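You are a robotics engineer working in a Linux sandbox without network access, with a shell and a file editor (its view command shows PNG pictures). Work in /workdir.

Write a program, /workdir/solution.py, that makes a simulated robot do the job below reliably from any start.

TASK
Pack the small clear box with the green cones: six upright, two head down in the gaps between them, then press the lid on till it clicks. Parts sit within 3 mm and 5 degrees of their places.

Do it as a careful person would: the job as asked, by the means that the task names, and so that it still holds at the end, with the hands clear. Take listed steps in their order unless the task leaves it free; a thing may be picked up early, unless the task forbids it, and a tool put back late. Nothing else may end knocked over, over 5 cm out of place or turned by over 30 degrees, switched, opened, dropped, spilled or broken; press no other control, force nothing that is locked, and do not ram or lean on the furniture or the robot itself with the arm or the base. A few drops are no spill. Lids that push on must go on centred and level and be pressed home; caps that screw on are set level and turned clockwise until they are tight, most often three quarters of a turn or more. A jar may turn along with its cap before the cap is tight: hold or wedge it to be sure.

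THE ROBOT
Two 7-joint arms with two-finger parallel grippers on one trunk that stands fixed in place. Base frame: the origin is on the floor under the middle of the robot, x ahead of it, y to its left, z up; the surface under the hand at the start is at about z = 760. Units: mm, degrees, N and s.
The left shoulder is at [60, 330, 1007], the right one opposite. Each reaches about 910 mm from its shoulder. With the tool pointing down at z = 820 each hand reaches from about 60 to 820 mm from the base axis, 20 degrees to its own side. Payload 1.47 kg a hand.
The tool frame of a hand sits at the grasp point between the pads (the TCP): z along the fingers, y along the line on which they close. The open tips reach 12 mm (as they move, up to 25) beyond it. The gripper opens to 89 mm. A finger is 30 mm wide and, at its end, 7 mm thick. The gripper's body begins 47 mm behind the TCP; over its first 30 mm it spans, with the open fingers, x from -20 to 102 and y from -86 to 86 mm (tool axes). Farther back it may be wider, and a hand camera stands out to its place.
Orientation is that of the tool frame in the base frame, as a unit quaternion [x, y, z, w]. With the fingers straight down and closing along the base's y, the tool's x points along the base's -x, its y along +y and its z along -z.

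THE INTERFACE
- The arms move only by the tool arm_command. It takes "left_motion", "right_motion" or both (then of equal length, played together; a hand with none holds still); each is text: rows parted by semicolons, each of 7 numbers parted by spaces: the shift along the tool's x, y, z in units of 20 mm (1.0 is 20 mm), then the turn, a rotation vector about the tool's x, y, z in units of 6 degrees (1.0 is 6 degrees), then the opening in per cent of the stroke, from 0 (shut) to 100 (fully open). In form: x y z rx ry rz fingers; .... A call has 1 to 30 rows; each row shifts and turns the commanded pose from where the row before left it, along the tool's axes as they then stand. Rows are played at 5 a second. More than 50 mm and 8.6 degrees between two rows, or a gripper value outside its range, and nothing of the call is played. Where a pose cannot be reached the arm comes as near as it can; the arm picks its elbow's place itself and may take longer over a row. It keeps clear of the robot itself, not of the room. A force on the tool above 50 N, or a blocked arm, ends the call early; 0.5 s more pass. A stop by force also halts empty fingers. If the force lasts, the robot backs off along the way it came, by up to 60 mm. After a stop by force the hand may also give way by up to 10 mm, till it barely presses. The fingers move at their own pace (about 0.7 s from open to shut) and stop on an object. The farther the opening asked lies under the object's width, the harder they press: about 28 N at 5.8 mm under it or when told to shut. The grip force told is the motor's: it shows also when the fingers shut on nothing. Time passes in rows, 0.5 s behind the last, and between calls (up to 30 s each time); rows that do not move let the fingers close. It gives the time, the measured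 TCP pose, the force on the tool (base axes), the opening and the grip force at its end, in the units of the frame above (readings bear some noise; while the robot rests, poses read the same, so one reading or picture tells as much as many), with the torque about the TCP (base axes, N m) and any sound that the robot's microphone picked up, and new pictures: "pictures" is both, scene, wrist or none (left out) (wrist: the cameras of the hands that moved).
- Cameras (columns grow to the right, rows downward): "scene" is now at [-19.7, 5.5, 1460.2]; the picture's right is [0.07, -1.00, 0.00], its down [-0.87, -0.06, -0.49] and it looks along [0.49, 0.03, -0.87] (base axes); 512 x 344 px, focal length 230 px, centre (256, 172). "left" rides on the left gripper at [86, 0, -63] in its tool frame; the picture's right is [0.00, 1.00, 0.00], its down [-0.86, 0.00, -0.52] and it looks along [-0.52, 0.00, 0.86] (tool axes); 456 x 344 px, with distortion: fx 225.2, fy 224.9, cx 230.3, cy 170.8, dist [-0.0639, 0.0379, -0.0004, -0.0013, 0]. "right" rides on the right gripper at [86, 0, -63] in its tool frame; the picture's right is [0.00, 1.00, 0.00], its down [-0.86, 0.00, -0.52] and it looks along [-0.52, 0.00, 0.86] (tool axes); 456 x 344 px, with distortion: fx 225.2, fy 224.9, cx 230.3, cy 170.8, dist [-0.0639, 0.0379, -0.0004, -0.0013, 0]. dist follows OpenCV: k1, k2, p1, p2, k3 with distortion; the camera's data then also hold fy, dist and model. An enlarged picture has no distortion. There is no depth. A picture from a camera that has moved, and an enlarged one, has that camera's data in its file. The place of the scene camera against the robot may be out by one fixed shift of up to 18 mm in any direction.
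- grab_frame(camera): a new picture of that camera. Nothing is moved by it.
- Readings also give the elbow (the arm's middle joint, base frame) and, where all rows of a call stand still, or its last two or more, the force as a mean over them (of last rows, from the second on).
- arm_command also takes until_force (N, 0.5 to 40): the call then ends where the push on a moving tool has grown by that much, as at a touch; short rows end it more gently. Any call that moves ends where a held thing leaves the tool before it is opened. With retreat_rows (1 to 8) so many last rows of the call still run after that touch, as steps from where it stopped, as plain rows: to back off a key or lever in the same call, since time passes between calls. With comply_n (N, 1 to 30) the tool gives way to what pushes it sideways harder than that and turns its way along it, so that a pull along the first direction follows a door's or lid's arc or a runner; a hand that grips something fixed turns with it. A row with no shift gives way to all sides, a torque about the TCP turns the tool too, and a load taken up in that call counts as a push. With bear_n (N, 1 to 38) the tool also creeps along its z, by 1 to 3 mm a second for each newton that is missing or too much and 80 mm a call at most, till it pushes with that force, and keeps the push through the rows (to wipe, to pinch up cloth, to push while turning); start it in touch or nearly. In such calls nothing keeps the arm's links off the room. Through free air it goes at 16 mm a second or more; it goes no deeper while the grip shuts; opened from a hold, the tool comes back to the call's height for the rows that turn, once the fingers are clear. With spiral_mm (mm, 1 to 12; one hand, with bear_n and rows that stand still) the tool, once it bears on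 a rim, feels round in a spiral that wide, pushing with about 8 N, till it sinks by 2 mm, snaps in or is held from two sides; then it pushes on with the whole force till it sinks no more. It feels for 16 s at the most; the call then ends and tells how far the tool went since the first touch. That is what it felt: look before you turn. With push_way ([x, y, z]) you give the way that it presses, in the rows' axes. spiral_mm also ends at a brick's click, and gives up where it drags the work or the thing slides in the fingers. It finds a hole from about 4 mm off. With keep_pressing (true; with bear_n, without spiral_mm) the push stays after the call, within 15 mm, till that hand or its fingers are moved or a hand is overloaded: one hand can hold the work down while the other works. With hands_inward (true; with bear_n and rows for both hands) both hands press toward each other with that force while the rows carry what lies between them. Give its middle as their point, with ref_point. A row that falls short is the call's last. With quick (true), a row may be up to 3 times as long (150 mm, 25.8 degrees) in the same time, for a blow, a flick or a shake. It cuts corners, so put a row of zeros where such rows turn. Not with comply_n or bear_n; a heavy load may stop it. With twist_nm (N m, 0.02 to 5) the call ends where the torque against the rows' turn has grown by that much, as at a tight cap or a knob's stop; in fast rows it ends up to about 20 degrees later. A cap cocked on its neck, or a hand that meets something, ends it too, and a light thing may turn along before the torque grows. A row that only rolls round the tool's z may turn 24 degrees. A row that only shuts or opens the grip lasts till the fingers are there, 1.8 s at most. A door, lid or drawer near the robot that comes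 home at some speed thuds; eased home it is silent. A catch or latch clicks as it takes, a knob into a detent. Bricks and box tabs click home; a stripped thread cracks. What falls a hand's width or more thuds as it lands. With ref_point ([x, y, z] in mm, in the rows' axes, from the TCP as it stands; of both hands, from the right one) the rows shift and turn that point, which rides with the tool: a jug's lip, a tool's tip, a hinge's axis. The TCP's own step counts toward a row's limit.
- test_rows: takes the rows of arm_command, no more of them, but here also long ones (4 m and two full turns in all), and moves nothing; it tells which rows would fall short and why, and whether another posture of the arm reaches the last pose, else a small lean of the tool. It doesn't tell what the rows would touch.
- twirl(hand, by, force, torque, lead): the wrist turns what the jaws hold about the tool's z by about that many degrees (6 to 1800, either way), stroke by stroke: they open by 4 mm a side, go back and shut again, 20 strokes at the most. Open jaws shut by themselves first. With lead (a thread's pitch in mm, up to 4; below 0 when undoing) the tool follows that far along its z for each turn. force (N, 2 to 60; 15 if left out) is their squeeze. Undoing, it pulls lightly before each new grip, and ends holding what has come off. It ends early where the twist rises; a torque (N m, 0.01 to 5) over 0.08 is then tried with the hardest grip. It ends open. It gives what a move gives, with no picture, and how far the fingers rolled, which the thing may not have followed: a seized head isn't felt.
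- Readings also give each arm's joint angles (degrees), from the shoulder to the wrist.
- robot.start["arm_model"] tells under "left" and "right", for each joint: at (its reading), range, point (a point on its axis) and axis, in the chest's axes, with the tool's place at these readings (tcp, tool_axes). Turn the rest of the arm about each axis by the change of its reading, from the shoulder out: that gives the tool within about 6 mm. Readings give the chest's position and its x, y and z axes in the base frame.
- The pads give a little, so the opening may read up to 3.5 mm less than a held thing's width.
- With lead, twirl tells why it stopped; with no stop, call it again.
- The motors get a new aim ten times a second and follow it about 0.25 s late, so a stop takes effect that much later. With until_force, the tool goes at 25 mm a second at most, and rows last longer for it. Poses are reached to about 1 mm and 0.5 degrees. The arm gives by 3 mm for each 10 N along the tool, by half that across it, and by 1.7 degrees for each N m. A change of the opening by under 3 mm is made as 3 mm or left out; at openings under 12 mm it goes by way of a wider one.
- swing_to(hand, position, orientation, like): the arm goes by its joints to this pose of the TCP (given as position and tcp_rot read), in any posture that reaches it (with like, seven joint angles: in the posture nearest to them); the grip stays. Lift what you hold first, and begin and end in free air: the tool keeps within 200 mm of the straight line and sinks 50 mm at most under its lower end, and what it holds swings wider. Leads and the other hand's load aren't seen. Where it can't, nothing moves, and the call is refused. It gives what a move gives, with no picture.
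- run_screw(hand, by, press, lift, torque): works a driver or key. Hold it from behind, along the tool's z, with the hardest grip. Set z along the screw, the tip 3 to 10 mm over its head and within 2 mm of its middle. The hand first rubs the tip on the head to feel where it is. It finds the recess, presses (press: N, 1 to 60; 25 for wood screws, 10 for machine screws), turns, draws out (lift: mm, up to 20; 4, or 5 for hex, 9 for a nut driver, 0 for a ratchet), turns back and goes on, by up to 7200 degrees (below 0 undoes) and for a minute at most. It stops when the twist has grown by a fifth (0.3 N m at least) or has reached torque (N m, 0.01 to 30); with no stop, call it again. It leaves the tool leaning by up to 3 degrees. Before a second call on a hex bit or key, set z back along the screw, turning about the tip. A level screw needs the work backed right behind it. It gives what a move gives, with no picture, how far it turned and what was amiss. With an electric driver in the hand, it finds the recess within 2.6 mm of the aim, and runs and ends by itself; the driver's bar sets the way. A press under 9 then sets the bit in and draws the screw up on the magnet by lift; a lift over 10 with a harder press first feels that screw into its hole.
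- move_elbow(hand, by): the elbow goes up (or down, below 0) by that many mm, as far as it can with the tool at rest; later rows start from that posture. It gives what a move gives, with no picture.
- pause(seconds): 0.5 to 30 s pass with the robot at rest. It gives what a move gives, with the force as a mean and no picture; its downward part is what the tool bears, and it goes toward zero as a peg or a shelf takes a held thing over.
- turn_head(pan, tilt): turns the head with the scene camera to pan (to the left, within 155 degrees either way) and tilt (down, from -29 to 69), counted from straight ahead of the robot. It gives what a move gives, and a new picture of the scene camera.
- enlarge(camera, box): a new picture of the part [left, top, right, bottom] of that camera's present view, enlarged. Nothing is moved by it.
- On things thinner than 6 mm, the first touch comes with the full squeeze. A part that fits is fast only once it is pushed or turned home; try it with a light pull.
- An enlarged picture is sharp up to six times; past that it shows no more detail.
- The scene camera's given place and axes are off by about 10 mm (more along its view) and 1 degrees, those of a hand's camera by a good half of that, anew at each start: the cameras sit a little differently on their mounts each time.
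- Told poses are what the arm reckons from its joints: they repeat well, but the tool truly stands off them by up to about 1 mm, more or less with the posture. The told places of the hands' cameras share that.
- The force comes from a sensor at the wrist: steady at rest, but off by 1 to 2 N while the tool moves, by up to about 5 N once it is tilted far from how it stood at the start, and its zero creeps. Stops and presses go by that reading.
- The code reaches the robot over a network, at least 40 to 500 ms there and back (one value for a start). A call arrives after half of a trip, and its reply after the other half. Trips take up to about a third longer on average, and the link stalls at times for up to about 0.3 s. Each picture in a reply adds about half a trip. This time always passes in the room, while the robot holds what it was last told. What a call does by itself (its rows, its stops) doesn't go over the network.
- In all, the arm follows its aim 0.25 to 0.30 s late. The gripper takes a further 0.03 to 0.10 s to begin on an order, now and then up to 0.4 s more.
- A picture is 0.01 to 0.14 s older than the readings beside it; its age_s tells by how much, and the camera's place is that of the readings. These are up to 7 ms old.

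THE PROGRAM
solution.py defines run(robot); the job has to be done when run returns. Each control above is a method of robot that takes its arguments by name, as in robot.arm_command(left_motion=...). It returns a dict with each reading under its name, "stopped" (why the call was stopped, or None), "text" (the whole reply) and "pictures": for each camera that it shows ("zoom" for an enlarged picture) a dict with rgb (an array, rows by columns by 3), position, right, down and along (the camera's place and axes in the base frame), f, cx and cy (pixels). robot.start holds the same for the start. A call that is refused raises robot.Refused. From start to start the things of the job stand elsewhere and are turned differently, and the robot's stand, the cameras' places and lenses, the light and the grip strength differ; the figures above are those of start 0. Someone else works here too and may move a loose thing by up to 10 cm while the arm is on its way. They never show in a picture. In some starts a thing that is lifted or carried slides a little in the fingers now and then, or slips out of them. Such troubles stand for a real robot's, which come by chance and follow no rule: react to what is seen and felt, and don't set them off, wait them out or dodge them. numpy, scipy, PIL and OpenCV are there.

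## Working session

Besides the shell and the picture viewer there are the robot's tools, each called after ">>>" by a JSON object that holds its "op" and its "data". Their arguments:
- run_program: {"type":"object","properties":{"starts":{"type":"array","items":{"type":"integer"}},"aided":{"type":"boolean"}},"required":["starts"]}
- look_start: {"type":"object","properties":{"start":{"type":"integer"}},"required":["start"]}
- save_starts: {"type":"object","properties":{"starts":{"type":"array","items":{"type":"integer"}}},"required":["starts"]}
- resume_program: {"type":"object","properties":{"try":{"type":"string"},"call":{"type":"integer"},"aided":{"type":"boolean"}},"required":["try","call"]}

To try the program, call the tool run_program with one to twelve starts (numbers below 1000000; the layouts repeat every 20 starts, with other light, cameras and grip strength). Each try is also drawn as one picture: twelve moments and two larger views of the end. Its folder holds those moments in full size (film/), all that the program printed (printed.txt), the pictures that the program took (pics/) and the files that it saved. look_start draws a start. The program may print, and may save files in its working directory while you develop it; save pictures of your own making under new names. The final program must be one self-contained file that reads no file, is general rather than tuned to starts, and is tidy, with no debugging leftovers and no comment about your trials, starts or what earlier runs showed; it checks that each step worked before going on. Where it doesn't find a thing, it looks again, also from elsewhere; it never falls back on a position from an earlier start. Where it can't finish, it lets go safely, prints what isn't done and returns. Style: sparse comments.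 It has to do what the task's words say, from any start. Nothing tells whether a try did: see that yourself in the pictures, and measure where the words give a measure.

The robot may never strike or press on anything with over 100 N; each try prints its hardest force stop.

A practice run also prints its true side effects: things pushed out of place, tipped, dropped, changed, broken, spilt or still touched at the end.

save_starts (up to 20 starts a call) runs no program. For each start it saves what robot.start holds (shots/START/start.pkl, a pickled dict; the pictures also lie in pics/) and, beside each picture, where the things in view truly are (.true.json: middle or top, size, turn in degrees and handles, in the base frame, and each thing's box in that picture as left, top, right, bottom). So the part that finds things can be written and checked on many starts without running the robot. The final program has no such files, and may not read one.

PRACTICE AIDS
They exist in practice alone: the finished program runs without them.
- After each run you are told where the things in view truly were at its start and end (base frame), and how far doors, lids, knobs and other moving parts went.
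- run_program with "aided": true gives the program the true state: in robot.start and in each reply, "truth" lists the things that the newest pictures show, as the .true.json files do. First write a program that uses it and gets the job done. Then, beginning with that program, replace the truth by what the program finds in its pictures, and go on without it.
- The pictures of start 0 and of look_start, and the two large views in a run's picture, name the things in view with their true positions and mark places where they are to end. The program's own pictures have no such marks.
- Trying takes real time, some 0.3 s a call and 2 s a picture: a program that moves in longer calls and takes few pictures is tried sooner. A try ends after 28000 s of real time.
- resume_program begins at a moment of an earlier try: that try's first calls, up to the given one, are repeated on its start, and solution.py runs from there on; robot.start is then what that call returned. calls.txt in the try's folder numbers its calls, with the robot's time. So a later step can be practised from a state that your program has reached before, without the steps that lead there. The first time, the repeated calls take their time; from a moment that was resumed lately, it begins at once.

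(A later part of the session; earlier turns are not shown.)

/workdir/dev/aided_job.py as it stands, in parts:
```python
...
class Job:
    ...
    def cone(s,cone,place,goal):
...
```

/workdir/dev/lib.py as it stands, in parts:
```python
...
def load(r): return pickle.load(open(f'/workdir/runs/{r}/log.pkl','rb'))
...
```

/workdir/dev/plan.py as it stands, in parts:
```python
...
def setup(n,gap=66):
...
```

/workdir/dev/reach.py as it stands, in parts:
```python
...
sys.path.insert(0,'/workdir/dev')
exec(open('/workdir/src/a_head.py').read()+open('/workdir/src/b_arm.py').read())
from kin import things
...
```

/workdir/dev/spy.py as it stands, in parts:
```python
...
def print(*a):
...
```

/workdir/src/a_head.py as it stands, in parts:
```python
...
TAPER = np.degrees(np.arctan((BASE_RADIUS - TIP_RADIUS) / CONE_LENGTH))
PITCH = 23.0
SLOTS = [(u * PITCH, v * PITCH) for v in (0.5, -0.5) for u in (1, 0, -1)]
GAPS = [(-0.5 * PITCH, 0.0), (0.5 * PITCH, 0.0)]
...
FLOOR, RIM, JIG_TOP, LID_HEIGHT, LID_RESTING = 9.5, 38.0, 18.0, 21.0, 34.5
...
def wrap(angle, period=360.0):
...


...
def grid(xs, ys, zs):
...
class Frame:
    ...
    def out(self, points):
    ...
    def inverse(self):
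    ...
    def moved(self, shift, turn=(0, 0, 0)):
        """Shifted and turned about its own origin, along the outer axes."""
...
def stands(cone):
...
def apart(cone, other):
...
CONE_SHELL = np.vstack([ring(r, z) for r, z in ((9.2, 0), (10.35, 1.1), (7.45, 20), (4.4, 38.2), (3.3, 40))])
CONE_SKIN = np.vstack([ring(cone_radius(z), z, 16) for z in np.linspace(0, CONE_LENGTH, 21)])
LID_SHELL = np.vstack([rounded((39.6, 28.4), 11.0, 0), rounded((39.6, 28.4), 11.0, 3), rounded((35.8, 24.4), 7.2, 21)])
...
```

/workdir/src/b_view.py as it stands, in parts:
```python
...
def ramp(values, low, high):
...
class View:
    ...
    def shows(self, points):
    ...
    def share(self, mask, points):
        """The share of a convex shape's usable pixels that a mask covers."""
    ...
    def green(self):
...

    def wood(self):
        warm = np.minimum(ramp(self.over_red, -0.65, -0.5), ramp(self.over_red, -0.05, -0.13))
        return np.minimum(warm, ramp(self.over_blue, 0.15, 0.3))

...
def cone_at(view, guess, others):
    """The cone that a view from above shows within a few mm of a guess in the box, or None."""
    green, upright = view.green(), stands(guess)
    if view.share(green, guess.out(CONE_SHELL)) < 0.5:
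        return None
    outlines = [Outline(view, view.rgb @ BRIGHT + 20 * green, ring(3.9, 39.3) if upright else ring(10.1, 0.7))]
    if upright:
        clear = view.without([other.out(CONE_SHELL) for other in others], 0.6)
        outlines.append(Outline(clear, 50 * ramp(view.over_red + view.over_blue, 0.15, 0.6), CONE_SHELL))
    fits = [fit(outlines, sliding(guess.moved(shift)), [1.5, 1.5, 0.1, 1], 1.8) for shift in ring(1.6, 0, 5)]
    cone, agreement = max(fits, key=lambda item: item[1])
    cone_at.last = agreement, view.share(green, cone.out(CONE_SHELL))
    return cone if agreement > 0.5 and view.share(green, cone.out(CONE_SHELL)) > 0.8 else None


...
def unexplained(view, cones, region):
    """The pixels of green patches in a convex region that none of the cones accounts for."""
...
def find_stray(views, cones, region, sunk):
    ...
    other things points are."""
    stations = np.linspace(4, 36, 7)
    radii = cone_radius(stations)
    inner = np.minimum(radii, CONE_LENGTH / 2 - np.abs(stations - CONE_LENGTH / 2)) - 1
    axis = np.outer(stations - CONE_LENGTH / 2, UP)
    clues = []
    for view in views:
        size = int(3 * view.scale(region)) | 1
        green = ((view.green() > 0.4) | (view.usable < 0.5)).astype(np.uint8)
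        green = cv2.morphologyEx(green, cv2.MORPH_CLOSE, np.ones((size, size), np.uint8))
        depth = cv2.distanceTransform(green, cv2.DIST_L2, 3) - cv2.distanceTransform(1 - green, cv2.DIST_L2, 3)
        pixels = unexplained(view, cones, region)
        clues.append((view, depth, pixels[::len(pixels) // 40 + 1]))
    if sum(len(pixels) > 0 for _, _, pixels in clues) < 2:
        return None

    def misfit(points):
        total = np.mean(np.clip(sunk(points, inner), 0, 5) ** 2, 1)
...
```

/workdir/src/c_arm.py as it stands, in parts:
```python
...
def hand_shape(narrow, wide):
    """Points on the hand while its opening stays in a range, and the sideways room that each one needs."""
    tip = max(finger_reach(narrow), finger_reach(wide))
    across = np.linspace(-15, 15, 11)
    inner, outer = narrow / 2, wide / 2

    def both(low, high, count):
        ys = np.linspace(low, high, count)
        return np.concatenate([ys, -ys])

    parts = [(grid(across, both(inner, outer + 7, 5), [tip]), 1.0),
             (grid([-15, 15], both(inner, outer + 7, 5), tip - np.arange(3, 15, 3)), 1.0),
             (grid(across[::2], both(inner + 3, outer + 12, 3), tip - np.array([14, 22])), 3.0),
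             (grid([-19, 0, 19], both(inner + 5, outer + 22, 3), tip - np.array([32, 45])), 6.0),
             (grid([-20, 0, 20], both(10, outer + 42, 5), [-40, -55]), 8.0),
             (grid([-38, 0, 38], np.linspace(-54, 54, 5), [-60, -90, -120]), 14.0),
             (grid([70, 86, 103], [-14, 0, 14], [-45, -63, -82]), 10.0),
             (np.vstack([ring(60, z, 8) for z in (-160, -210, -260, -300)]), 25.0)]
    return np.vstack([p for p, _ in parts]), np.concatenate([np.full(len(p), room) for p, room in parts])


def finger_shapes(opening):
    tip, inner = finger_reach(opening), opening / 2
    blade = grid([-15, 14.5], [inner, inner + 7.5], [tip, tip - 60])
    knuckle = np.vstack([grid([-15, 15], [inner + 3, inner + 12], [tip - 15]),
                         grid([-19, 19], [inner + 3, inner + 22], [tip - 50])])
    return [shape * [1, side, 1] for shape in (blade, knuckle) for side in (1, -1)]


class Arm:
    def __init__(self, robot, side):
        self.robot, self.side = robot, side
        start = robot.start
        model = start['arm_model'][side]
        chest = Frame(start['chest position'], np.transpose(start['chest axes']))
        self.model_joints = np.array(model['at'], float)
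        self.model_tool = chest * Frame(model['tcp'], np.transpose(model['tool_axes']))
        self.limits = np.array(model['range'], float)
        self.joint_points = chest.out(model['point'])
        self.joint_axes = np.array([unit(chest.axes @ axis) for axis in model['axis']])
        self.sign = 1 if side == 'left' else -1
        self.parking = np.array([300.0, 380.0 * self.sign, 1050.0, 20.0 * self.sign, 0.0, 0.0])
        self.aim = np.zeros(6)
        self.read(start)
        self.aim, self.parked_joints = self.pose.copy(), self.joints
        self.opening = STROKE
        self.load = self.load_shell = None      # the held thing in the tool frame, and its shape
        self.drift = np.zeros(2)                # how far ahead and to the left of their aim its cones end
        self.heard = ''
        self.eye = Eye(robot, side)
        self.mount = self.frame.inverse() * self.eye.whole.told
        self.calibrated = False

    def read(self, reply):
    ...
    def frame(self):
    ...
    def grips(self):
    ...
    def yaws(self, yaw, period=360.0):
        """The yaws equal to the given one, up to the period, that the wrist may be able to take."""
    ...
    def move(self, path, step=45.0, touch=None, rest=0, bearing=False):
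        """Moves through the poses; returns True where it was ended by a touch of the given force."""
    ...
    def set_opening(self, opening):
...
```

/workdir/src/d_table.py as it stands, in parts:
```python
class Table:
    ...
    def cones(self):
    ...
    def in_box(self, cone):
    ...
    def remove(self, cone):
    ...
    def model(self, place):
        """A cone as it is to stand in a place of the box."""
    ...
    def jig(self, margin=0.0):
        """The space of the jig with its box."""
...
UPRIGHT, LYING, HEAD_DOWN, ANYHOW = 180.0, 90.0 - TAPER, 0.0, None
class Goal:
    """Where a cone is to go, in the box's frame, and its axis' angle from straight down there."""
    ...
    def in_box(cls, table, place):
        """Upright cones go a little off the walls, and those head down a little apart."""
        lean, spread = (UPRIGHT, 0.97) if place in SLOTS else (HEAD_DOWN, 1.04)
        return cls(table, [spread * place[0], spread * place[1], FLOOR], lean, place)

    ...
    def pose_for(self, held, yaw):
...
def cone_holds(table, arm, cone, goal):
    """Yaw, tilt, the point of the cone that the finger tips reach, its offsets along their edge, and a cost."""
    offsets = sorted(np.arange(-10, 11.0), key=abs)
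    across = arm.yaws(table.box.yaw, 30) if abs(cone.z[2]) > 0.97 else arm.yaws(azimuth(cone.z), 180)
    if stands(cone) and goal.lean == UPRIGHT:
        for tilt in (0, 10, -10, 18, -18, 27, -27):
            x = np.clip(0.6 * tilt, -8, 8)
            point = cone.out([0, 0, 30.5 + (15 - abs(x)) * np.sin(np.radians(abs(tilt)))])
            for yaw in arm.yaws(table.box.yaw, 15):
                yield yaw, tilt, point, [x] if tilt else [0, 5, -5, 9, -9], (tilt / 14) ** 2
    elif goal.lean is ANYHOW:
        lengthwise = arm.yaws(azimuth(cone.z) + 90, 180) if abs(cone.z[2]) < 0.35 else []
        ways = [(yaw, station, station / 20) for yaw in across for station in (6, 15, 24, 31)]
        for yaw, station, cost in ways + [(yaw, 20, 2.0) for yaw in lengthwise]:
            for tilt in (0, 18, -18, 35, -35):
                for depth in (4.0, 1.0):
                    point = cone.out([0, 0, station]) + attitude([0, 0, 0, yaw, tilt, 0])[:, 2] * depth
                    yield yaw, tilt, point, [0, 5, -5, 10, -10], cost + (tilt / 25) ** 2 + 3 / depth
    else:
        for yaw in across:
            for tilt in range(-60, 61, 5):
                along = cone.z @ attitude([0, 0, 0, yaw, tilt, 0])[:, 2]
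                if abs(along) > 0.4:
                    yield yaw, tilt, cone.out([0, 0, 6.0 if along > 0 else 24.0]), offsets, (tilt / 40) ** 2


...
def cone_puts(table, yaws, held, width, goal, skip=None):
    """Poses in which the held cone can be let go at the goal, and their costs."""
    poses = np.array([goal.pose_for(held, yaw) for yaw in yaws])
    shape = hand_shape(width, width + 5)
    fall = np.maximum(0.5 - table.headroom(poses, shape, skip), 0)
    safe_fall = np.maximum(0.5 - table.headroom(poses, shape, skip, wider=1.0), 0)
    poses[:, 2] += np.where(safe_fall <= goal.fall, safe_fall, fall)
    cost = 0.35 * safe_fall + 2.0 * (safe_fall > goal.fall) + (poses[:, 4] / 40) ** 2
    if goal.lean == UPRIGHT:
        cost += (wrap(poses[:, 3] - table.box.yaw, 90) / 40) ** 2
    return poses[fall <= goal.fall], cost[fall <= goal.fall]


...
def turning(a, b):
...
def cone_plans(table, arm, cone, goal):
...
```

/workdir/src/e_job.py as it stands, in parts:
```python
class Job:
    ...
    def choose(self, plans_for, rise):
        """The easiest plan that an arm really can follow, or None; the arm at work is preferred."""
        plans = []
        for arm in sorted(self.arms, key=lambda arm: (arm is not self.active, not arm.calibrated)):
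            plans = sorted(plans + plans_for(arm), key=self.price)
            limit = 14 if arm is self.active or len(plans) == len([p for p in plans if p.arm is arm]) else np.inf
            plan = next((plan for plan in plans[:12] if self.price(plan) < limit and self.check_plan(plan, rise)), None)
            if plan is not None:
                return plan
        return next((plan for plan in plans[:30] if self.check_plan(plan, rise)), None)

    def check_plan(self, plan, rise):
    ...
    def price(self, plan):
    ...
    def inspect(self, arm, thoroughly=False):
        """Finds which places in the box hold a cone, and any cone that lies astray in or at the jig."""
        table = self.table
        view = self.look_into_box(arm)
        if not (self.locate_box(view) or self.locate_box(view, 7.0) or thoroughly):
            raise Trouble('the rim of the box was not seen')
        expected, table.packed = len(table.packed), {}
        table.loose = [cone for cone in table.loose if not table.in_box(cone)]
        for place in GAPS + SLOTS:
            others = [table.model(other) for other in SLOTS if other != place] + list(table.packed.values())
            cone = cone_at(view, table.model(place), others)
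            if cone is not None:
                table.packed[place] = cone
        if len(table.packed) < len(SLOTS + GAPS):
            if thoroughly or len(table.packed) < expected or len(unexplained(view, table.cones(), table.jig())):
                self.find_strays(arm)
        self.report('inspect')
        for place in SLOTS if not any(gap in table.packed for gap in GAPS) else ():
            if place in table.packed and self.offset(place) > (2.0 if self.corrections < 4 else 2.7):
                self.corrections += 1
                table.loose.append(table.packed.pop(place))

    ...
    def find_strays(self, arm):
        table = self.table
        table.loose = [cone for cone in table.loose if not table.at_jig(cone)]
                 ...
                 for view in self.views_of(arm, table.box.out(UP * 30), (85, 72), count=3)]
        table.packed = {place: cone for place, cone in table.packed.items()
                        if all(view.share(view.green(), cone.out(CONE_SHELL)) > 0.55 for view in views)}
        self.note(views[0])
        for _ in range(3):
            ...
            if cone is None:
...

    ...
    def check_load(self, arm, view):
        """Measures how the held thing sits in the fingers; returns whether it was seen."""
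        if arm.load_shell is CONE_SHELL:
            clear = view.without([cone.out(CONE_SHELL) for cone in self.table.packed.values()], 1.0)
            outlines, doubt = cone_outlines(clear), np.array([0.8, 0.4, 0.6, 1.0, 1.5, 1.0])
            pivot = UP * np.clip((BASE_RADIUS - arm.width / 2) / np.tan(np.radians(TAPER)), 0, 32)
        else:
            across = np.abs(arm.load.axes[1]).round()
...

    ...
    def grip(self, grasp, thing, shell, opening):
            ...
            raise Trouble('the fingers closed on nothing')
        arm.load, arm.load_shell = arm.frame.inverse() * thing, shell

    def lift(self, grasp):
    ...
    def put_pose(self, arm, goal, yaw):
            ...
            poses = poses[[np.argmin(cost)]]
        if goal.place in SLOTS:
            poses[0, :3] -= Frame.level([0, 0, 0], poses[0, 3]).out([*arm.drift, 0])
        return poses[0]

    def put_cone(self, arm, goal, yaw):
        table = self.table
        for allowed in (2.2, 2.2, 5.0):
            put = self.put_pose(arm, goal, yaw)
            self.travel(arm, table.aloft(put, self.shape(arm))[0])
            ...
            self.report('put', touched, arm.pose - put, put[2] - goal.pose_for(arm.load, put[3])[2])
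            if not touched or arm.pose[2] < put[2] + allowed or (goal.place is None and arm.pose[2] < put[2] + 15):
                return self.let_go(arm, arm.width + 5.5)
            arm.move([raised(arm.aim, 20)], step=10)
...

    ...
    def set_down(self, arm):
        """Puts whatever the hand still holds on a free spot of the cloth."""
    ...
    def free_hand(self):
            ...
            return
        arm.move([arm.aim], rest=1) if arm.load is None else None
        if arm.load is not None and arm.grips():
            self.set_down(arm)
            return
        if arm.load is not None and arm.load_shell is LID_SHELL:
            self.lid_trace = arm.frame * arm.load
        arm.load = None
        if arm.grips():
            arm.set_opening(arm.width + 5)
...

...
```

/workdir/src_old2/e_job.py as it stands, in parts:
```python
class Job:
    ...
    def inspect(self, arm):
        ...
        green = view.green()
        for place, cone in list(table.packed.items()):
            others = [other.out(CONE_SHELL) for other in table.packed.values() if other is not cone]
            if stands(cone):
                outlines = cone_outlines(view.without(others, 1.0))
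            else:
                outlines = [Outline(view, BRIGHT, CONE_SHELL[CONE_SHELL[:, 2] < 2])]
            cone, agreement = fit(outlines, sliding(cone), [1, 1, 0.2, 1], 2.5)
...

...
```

```bash
cd /workdir && python - <<'E'
def sub(p,*pairs):
    s=open(p).read()
    for a,b in pairs:
        assert s.count(a)==1,(p,a,s.count(a)); s=s.replace(a,b)
    open(p,'w').write(s)
sub('src/a_head.py',("SLOTS = [(u * PITCH, v * PITCH) for v in (0.5, -0.5) for u in (1, 0, -1)]","SLOTS = [(u * PITCH, v * PITCH) for u, v in ((1, 0.5), (0, 0.5), (-1, 0.5), (1, -0.5), (-1, -0.5), (0, -0.5))]"))
sub('src/b_view.py',("    cone_at.last = agreement, view.share(green, cone.out(CONE_SHELL))\n",""),("CONE_SHELL)) > 0.8 else None","CONE_SHELL)) > 0.75 else None"),
("""        green = ((view.green() > 0.4) | (view.usable < 0.5)).astype(np.uint8)
""","""        green = ((view.faint_green() > 0.5) | (view.usable < 0.5)).astype(np.uint8)
"""),
("""    def wood(self):
""","""    def faint_green(self):
        \"\"\"Green as it looks through the wall of the box, too.\"\"\"
        return np.minimum(ramp(self.over_red, -0.12, 0.0), ramp(self.over_red + self.over_blue, 0.1, 0.2))

    def wood(self):
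"""))
sub('src/c_arm.py',("""             (grid([-15, 15], both(inner, outer + 7, 5), tip - np.arange(3, 15, 3)), 1.0),
             (grid(across[::2], both(inner + 3, outer + 12, 3), tip - np.array([14, 22])), 3.0),
""","""             (grid([-15, 15], both(inner, outer + 7, 5), tip - np.arange(3, 28, 3)), 1.0),
             (grid(0.6 * across[::2], both(inner + 7, outer + 13.5, 4), [tip - 7.8]), 1.0),
             (grid([-9, 0, 9], both(inner + 7, outer + 13.5, 3), tip - np.array([11, 14, 18, 22])), 1.5),
"""),
("""    knuckle = np.vstack([grid([-15, 15], [inner + 3, inner + 12], [tip - 15]),
                         grid([-19, 19], [inner + 3, inner + 22], [tip - 50])])
""","""    knuckle = np.vstack([grid([-9, 9], [inner + 3, inner + 14], [tip - 7.8]),
                         grid([-19, 19], [inner + 3, inner + 22], [tip - 50])])
"""),
("self.drift = np.zeros(2)                #","self.load_width = 0.0\n        self.drift = np.array([-0.4, 0.0])      #"))
sub('src/d_table.py',("""        for tilt in (0, 10, -10, 18, -18, 27, -27):
            x = np.clip(0.6 * tilt, -8, 8)
            point = cone.out([0, 0, 30.5 + (15 - abs(x)) * np.sin(np.radians(abs(tilt)))])
            for yaw in arm.yaws(table.box.yaw, 15):
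                yield yaw, tilt, point, [x] if tilt else [0, 5, -5, 9, -9], (tilt / 14) ** 2
""","""        for tilt, station in [(0, 33.0)] + [(tilt, 30.5) for tilt in (0, 10, -10, 18, -18, 27, -27)]:
            x = np.clip(0.6 * tilt, -8, 8)
            point = cone.out([0, 0, station + (15 - abs(x)) * np.sin(np.radians(abs(tilt)))])
            for yaw in arm.yaws(table.box.yaw, 15):
                yield yaw, tilt, point, [x] if tilt else [0, 5, -5, 9, -9], (tilt / 14) ** 2 + 0.3 * (station - 30.5)
"""),
("(UPRIGHT, 0.97) if place in SLOTS","(UPRIGHT, 0.99) if place in SLOTS"),
("""    cost = 0.35 * safe_fall + 2.0 * (safe_fall > goal.fall) + (poses[:, 4] / 40) ** 2
    if goal.lean == UPRIGHT:
        cost += (wrap""","""    cost = 0.35 * safe_fall + 2.0 * (safe_fall > goal.fall) + (poses[:, 4] / 40) ** 2
    if goal.lean == UPRIGHT:
        cost += 0.5 * fall + (wrap"""))
sub('src/e_job.py',("""        plans = []
        for arm in sorted(self.arms, key=lambda arm: (arm is not self.active, not arm.calibrated)):
            plans = sorted(plans + plans_for(arm), key=self.price)
            limit = 14 if arm is self.active or len(plans) == len([p for p in plans if p.arm is arm]) else np.inf
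            plan = next((plan for plan in plans[:12] if self.price(plan) < limit and self.check_plan(plan, rise)), None)
            if plan is not None:
                return plan
""","""        first, second = sorted(self.arms, key=lambda arm: (arm is not self.active, not arm.calibrated))
        plans = sorted(plans_for(first), key=self.price)
        for plan in plans[:12]:
            if self.price(plan) < 14 and self.check_plan(plan, rise):
                return plan
        plans = sorted(plans + plans_for(second), key=self.price)
"""),
("""            if thoroughly or len(table.packed) < expected or len(unexplained(view, table.cones(), table.jig())):
""","""            lost = len(table.packed) < expected or (thoroughly and len(table.cones()) < len(SLOTS + GAPS))
            if lost or len(unexplained(view, table.cones(), table.jig())):
"""),
("""(2.0 if self.corrections < 4 else 2.7)""","""(2.1 if self.corrections < 4 else 2.7)"""),
("""        table.packed = {place: cone for place, cone in table.packed.items()
                        if all(view.share(view.green(), cone.out(CONE_SHELL)) > 0.55 for view in views)}
""","""        for place, cone in list(table.packed.items()):
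            skin = cone.out(CONE_SKIN)
            head = skin[skin[:, 2] > table.box.origin[2] + RIM]
            if any(view.shows(head).all() and view.share(view.faint_green(), head) < 0.6 for view in views):
                del table.packed[place]
"""),
("""        if arm.load_shell is CONE_SHELL:
            clear = view""","""        if arm.load_shell is CONE_SHELL:
            if 5 < arm.width < min(arm.load_width - 0.45, 16):
                slid = (arm.load_width - arm.width) / (2 * np.tan(np.radians(TAPER)))
                arm.load, arm.load_width = arm.load.moved(-slid * arm.load.z), arm.width
            clear = view"""),
("""        arm.load, arm.load_shell = arm.frame.inverse() * thing, shell
""","""        arm.load, arm.load_shell, arm.load_width = arm.frame.inverse() * thing, shell, arm.width
"""),
("""        for allowed in (2.2, 2.2, 5.0):
""","""        for _ in range(2):
"""),
("""            if not touched or arm.pose[2] < put[2] + allowed or (goal.place is None and arm.pose[2] < put[2] + 15):
""","""            if not touched or arm.pose[2] < put[2] + (15 if goal.place is None else 5):
"""),
("""            if goal.place in SLOTS:
                goal.spot[:2] *= 0.95
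""",""),
("""        arm.move([arm.aim], rest=1) if arm.load is None else None
        if arm.load is not None and arm.grips():
            self.set_down(arm)
            return
        if arm.load is not None and arm.load_shell is LID_SHELL:
            self.lid_trace = arm.frame * arm.load
        arm.load = None
""","""        load, arm.load = arm.load, None
        arm.set_opening(arm.opening)
        if load is not None and arm.grips():
            arm.load = load
            self.set_down(arm)
            return
        if load is not None and arm.load_shell is LID_SHELL:
            self.lid_trace = arm.frame * load
"""))
E
cat dev/plan.py; ./build.sh dev/spy.py
```

```text
import sys; sys.path.insert(0,'/workdir/dev')
from lib import *
import json
class Fake:
    def __init__(s,n): s.start=pickle.load(open(f'/workdir/shots/{n}/start.pkl','rb'))
def truth(n):
    seen=[]
    for cam in('scene','left','right'):
        for t in json.load(open(f'/workdir/shots/{n}/pics/000_{cam}.true.json'))['things']:
            if not any(t['name']==o['name'] and np.linalg.norm(np.subtract(t['centre'],o['centre']))<3 for o in seen): seen.append(t)
    return seen
def setup(n,gap=66):
    r=Fake(n); arms=[Arm(r,'left'),Arm(r,'right')]
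    for a in arms:
        j=np.array([UPRIGHT_POSTURE]); a.parked_joints=j[0].copy()
        for _ in range(60):
            tcp,axes,J=a.forward(j); turn=Rotation.from_matrix(attitude(a.parking)@axes[0].T).as_rotvec(); miss=np.r_[(a.parking[:3]-tcp[0])/250,turn]
            j=j+np.clip(np.degrees(J[0].T@np.linalg.solve(J[0]@J[0].T+.002*np.eye(6),miss)),-10,10)
        a.parked_joints=j[0]; a.aim=a.parking.copy()
    T=Table(); T.leaflet_gap=gap
    for t in truth(n):
        c=np.array([*t['centre'][:2],760.])
        if 'box' in t['name']: T.box=Frame.level(c,t['yaw'])
        elif 'lid' in t['name']: T.lid=Frame.level(c,t['yaw'])
        elif 'green' in t['name']: T.loose.append(standing_cone(c) if t['tilt']<10 else lying_cone(c,t['yaw']+180))
    return T,arms
if __name__=='__main__':
  for n in (0,1,4,6,11,15,18):
    T,arms=setup(n)
    if T.box is None: print(n,'no box'); continue
    up=[c for c in T.loose if stands(c)]; T.loose=[c for c in T.loose if not stands(c)]
    for p in SLOTS: T.packed[p]=standing_cone(T.box.out([p[0]*.97,p[1]*.97,FLOOR]))
    out=[]
    for c in T.loose:
        for a in arms:
            g=Goal.in_box(T,GAPS[0]); pl=cone_plans(T,a,c,g); b=min(pl,key=lambda p:p.cost,default=None)
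            out.append(f"{a.side[0]}:"+('-' if b is None else '%.1f(%d,%d>%d,%d f%.0f)'%(b.cost,*b.pick[3:5],wrap(b.put[3]-T.box.yaw),b.put[4],b.put[2]-g.pose_for(b.held,b.put[3])[2])))
    T.loose=[]
    if T.lid is not None:
      for a in arms:
        pl=lid_plans(T,a,T.box.moved(UP*LID_RESTING)); b=min(pl,key=lambda p:p.cost,default=None)
        out.append(f"LID {a.side[0]}:"+('-' if b is None else '%.1f(%d,%d)'%(b.cost,*b.pick[3:5])))
    print(n,T.box.origin[:2],'%d'%T.box.yaw,len(up),' '.join(out))
1810 lines
```

```bash
cd /workdir && python dev/plan.py && cat > dev/plan2.py <<'E'
import sys; sys.path.insert(0,'/workdir/dev')
from plan import *
for n in (0,4,6,11,15):
    T,arms=setup(n); a=arms[0]; out=[]
    for p in SLOTS:
        c=min([c for c in T.loose if stands(c)],key=lambda c:apart(c,T.model((0,0)))); g=Goal.in_box(T,p)
        pl=cone_plans(T,a,c,g); b=min(pl,key=lambda p:p.cost+turning(p.pick,a.aim),default=None)
        out.append('-' if b is None else '%.1f(%d,%d>%d w%.1f f%.1f)'%(b.cost,*b.pick[3:5],wrap(b.put[3]-T.box.yaw),b.width,b.put[2]-g.pose_for(b.held,b.put[3])[2]))
        T.remove(c); T.packed[p]=T.model(p); a.aim=b.put
    print(n,' '.join(out))
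E
python dev/plan2.py
```

```text
0 [419.  66.] -83 6 l:7.9(104,-40>135,40 f10) r:7.7(-75,35>45,-45 f12) l:7.1(85,-40>135,40 f10) r:8.3(-275,-40>135,40 f10) LID l:0.0(92,0) LID r:0.0(-88,0)
1 [574.  65.] -34 6 l:8.0(-26,35>135,-45 f10) r:7.3(-206,-40>135,40 f10) l:8.0(134,-30>45,50 f11) r:7.1(-226,-40>135,40 f10) LID l:0.6(152,-12) LID r:1.0(-208,-12)
4 [547.  40.] -80 6 l:7.4(108,-40>135,40 f10) r:7.7(-252,-40>135,40 f10) l:10.1(88,-40>135,40 f10) r:11.2(-272,-40>135,40 f10) LID l:0.0(101,0) LID r:0.0(-79,0)
6 [667.  14.] -101 6 l:7.3(86,-40>135,40 f10) r:8.5(-93,30>-45,-50 f13) l:7.1(67,-40>135,40 f10) r:8.9(-293,-30>135,50 f13) LID l:3.4(86,-28) LID r:0.6(-94,-12)
11 [678.  59.] -58 6 l:8.1(130,-30>45,50 f11) r:7.3(-230,-40>135,40 f10) l:7.8(110,-35>45,45 f10) r:7.8(-250,-40>135,40 f10) LID l:5.6(122,-36) LID r:4.9(-148,-12)
15 [637.  76.] -34 6 l:8.0(153,-30>45,50 f11) r:7.3(-206,-40>135,40 f10) l:7.8(134,-35>45,45 f10) r:7.1(-226,-40>135,40 f10) LID l:3.2(141,-28) LID r:7.1(-129,-20)
18 [412.   2.] -89 6 l:7.7(99,-40>135,40 f10) r:8.2(-81,30>-135,-50 f11) l:7.1(79,-40>135,40 f10) r:8.5(-281,-40>150,40 f14) LID l:4.1(-9,0) LID r:4.1(-9,0)
0 0.0(7,0>90 w10.5 f0.0) 0.8(7,0>90 w9.8 f0.0) 0.9(7,0>90 w9.8 f0.0) 0.0(7,0>90 w10.5 f0.0) 0.2(22,0>90 w10.6 f0.0) 1.5(22,0>90 w9.9 f0.0)
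4 0.0(10,0>90 w10.4 f0.0) 0.6(25,0>-180 w10.5 f0.0) 0.0(100,0>-180 w10.4 f0.0) 0.0(10,0>90 w10.4 f0.0) 0.0(10,0>90 w10.4 f0.0) 0.9(25,0>90 w9.9 f0.0)
6 0.8(19,10>105 w9.9 f0.0) 1.1(19,0>-180 w10.5 f0.0) 0.2(79,0>-180 w10.4 f0.0) 0.8(79,0>-90 w10.4 f0.0) 0.0(169,0>-90 w10.4 f0.0) 0.8(169,0>-90 w9.7 f0.0)
11 0.6(31,10>90 w10.4 f0.0) 0.8(31,0>-180 w10.4 f0.0) 0.0(122,0>-180 w10.4 f0.0) 0.9(122,0>-90 w10.4 f0.0) 0.1(212,0>-90 w10.4 f0.0) 0.8(212,0>-90 w9.8 f0.0)
15 0.2(26,0>90 w10.5 f0.0) 0.8(56,0>-180 w10.4 f0.0) 0.0(146,0>-180 w10.4 f0.0) 0.0(56,0>90 w10.4 f0.0) 0.0(56,0>90 w10.4 f0.0) 0.8(56,0>90 w9.7 f0.0)
```

>>> {"op": "run_program", "data": {"starts": [5,7,11,4], "aided": true}}

```text
start 5: the program ran to its end; ended at 505 s after 306 calls; force stops 0; side effects: none; picture: runs/020_start5/film.png
truly, at the start (base frame, mm): green incense cone middle [479.0, 158.0, 780.0], turned 49.0 degrees; green incense cone middle [480.0, 228.0, 780.0], turned 149.0 degrees; green incense cone middle [467.0, 116.0, 780.0], turned 171.0 degrees; green incense cone middle [568.0, 203.0, 780.0], turned 164.0 degrees; green incense cone middle [453.0, 59.0, 780.0], turned -158.0 degrees; green incense cone middle [610.0, 192.0, 780.0], turned -132.0 degrees; green incense cone middle [432.0, -56.0, 767.0], turned 86.0 degrees; green incense cone middle [482.0, -77.0, 767.0], turned 66.0 degrees; raised clear lid middle [544.0, -139.0, 770.0], turned -90.0 degrees; small clear box middle [576.0, 30.0, 783.0], turned -102.0 degrees; packing leaflet middle [748.0, -5.0, 893.0], turned -103.0 degrees
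truly, at the end (base frame, mm): green incense cone middle [586.0, 26.0, 790.0], turned 95.0 degrees; green incense cone middle [569.0, 54.0, 790.0], turned 149.0 degrees; green incense cone middle [577.0, 42.0, 790.0], turned -27.0 degrees; green incense cone middle [560.0, 9.0, 790.0], turned -121.0 degrees; green incense cone middle [581.0, 4.0, 790.0], turned -158.0 degrees; green incense cone middle [592.0, 48.0, 790.0], turned -132.0 degrees; green incense cone middle [571.0, 19.0, 790.0], turned 122.0 degrees; green incense cone middle [564.0, 32.0, 790.0], turned -5.0 degrees; raised clear lid middle [575.0, 29.0, 803.0], turned -102.0 degrees
   [61 105s] STOP stopped in row 3 (left hand): the held thing left the tool; the comman
Trouble: the held thing left the fingers
   [158 254s] STOP stopped in row 5 (left hand): the held thing left the tool; the comman
Trouble: the held thing left the fingers
END off [0.7 0.5 1.8 1.  0.5 1.5 2.  0.7] tilt [0, 0, 180, 0, 0, 0, 180, 0] lid [(803, 0)] mine [0.7 0.3 0.6 0.4 0.3 0.8 1.6 1.9]

start 7: the program ran to its end; ended at 316 s after 223 calls; force stops 0; side effects: none; picture: runs/020_start7/film.png
truly, at the start (base frame, mm): green incense cone middle [343.0, 18.0, 780.0], turned 95.0 degrees; green incense cone middle [325.0, 67.0, 780.0], turned 120.0 degrees; green incense cone middle [308.0, 134.0, 780.0], turned 172.0 degrees; green incense cone middle [373.0, 126.0, 780.0], turned -145.0 degrees; green incense cone middle [424.0, 107.0, 780.0], turned -129.0 degrees; green incense cone middle [455.0, 161.0, 780.0], turned -68.0 degrees; green incense cone middle [293.0, -99.0, 767.0], turned 97.0 degrees; green incense cone middle [346.0, -109.0, 767.0], turned 77.0 degrees; raised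 clear lid middle [427.0, -131.0, 770.0], turned -99.0 degrees; packing leaflet middle [580.0, 12.0, 893.0], turned -91.0 degrees; small clear box middle [417.0, 14.0, 783.0], turned -91.0 degrees; short incense cone middle [667.0, -432.0, 832.0], turned 96.0 degrees; short incense cone middle [734.0, -374.0, 824.0], turned 60.0 degrees; short incense cone middle [708.0, -413.0, 819.0], turned 86.0 degrees; short incense cone middle [729.0, -388.0, 811.0], turned 109.0 degrees; short incense cone middle [725.0, -423.0, 817.0], turned -67.0 degrees
truly, at the end (base frame, mm): green incense cone middle [428.0, -10.0, 790.0], turned 95.0 degrees; green incense cone middle [404.0, 37.0, 790.0], turned 106.0 degrees; green incense cone middle [405.0, 14.0, 790.0], turned 172.0 degrees; green incense cone middle [428.0, 37.0, 790.0], turned -146.0 degrees; green incense cone middle [428.0, 13.0, 790.0], turned -54.0 degrees; green incense cone middle [406.0, -9.0, 790.0], turned 7.0 degrees; green incense cone middle [416.0, 3.0, 790.0], turned 47.0 degrees; green incense cone middle [417.0, 26.0, 790.0], turned 47.0 degrees; raised clear lid middle [416.0, 14.0, 803.0], turned -91.0 degrees
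END off [1.2 0.9 0.5 0.2 0.9 1.9 0.5 0.9] tilt [0, 0, 0, 0, 0, 0, 180, 180] lid [(803, 0)] mine [0.9 0.8 0.3 1.4 1.2 0.4 1.1 1.2]

start 11: the program ran to its end; ended at 332 s after 230 calls; force stops 0; side effects: none; picture: runs/020_start11/film.png
truly, at the start (base frame, mm): green incense cone middle [589.0, 10.0, 780.0], turned 93.0 degrees; green incense cone middle [546.0, 82.0, 780.0], turned 146.0 degrees; green incense cone middle [573.0, 131.0, 780.0], turned -152.0 degrees; green incense cone middle [498.0, 126.0, 780.0], turned -162.0 degrees; green incense cone middle [625.0, 129.0, 780.0], turned -88.0 degrees; green incense cone middle [604.0, 215.0, 780.0], turned -60.0 degrees; green incense cone middle [635.0, -103.0, 767.0], turned 130.0 degrees; green incense cone middle [685.0, -83.0, 767.0], turned 110.0 degrees; raised clear lid middle [768.0, -93.0, 770.0], turned -58.0 degrees; small clear box middle [678.0, 59.0, 783.0], turned -58.0 degrees
truly, at the end (base frame, mm): green incense cone middle [688.0, 64.0, 790.0], turned 154.0 degrees; green incense cone middle [681.0, 33.0, 790.0], turned -145.0 degrees; green incense cone middle [675.0, 84.0, 790.0], turned -150.0 degrees; green incense cone middle [668.0, 52.0, 790.0], turned -160.0 degrees; green incense cone middle [699.0, 44.0, 790.0], turned -86.0 degrees; green incense cone middle [655.0, 71.0, 790.0], turned -58.0 degrees; green incense cone middle [684.0, 49.0, 790.0], turned 50.0 degrees; green incense cone middle [670.0, 69.0, 790.0], turned -7.0 degrees; raised clear lid middle [677.0, 59.0, 803.0], turned -58.0 degrees
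END off [1.7 1.6 0.7 1.2 1.6 1.4 0.9 0.9] tilt [0, 0, 0, 0, 0, 0, 180, 180] lid [(803, 0)] mine [0.9 0.6 0.4 0.9 0.4 0.1 0.5 0.8]

start 4: the program ran to its end; ended at 358 s after 247 calls; force stops 0; side effects: none; picture: runs/020_start4/film.png
truly, at the start (base frame, mm): green incense cone middle [379.0, 37.0, 780.0], turned 86.0 degrees; green incense cone middle [411.0, 97.0, 780.0], turned 126.0 degrees; green incense cone middle [472.0, 20.0, 780.0], turned 157.0 degrees; green incense cone middle [460.0, 117.0, 780.0], turned -165.0 degrees; green incense cone middle [562.0, 135.0, 780.0], turned -137.0 degrees; green incense cone middle [463.0, 201.0, 780.0], turned -95.0 degrees; green incense cone middle [446.0, -94.0, 767.0], turned 108.0 degrees; green incense cone middle [500.0, -94.0, 767.0], turned 88.0 degrees; raised clear lid middle [570.0, -105.0, 770.0], turned -79.0 degrees; small clear box middle [547.0, 40.0, 783.0], turned -80.0 degrees; packing leaflet middle [708.0, 68.0, 893.0], turned -80.0 degrees
truly, at the end (base frame, mm): green incense cone middle [531.0, 61.0, 790.0], turned 86.0 degrees; green incense cone middle [539.0, 17.0, 790.0], turned 126.0 degrees; green incense cone middle [561.0, 20.0, 790.0], turned 157.0 degrees; green incense cone middle [554.0, 65.0, 790.0], turned -165.0 degrees; green incense cone middle [557.0, 42.0, 790.0], turned -107.0 degrees; green incense cone middle [535.0, 39.0, 790.0], turned -110.0 degrees; green incense cone middle [548.0, 31.0, 790.0], turned 54.0 degrees; green incense cone middle [546.0, 52.0, 790.0], turned 55.0 degrees; raised clear lid middle [546.0, 41.0, 803.0], turned -80.0 degrees
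Trouble: the fingers closed on nothing
END off [0.7 0.7 0.5 0.9 1.  0.3 1.3 2. ] tilt [0, 0, 0, 0, 0, 0, 180, 180] lid [(803, 0)] mine [0.5 0.4 0.8 0.9 0.4 0.6 1.5 1.5]
```

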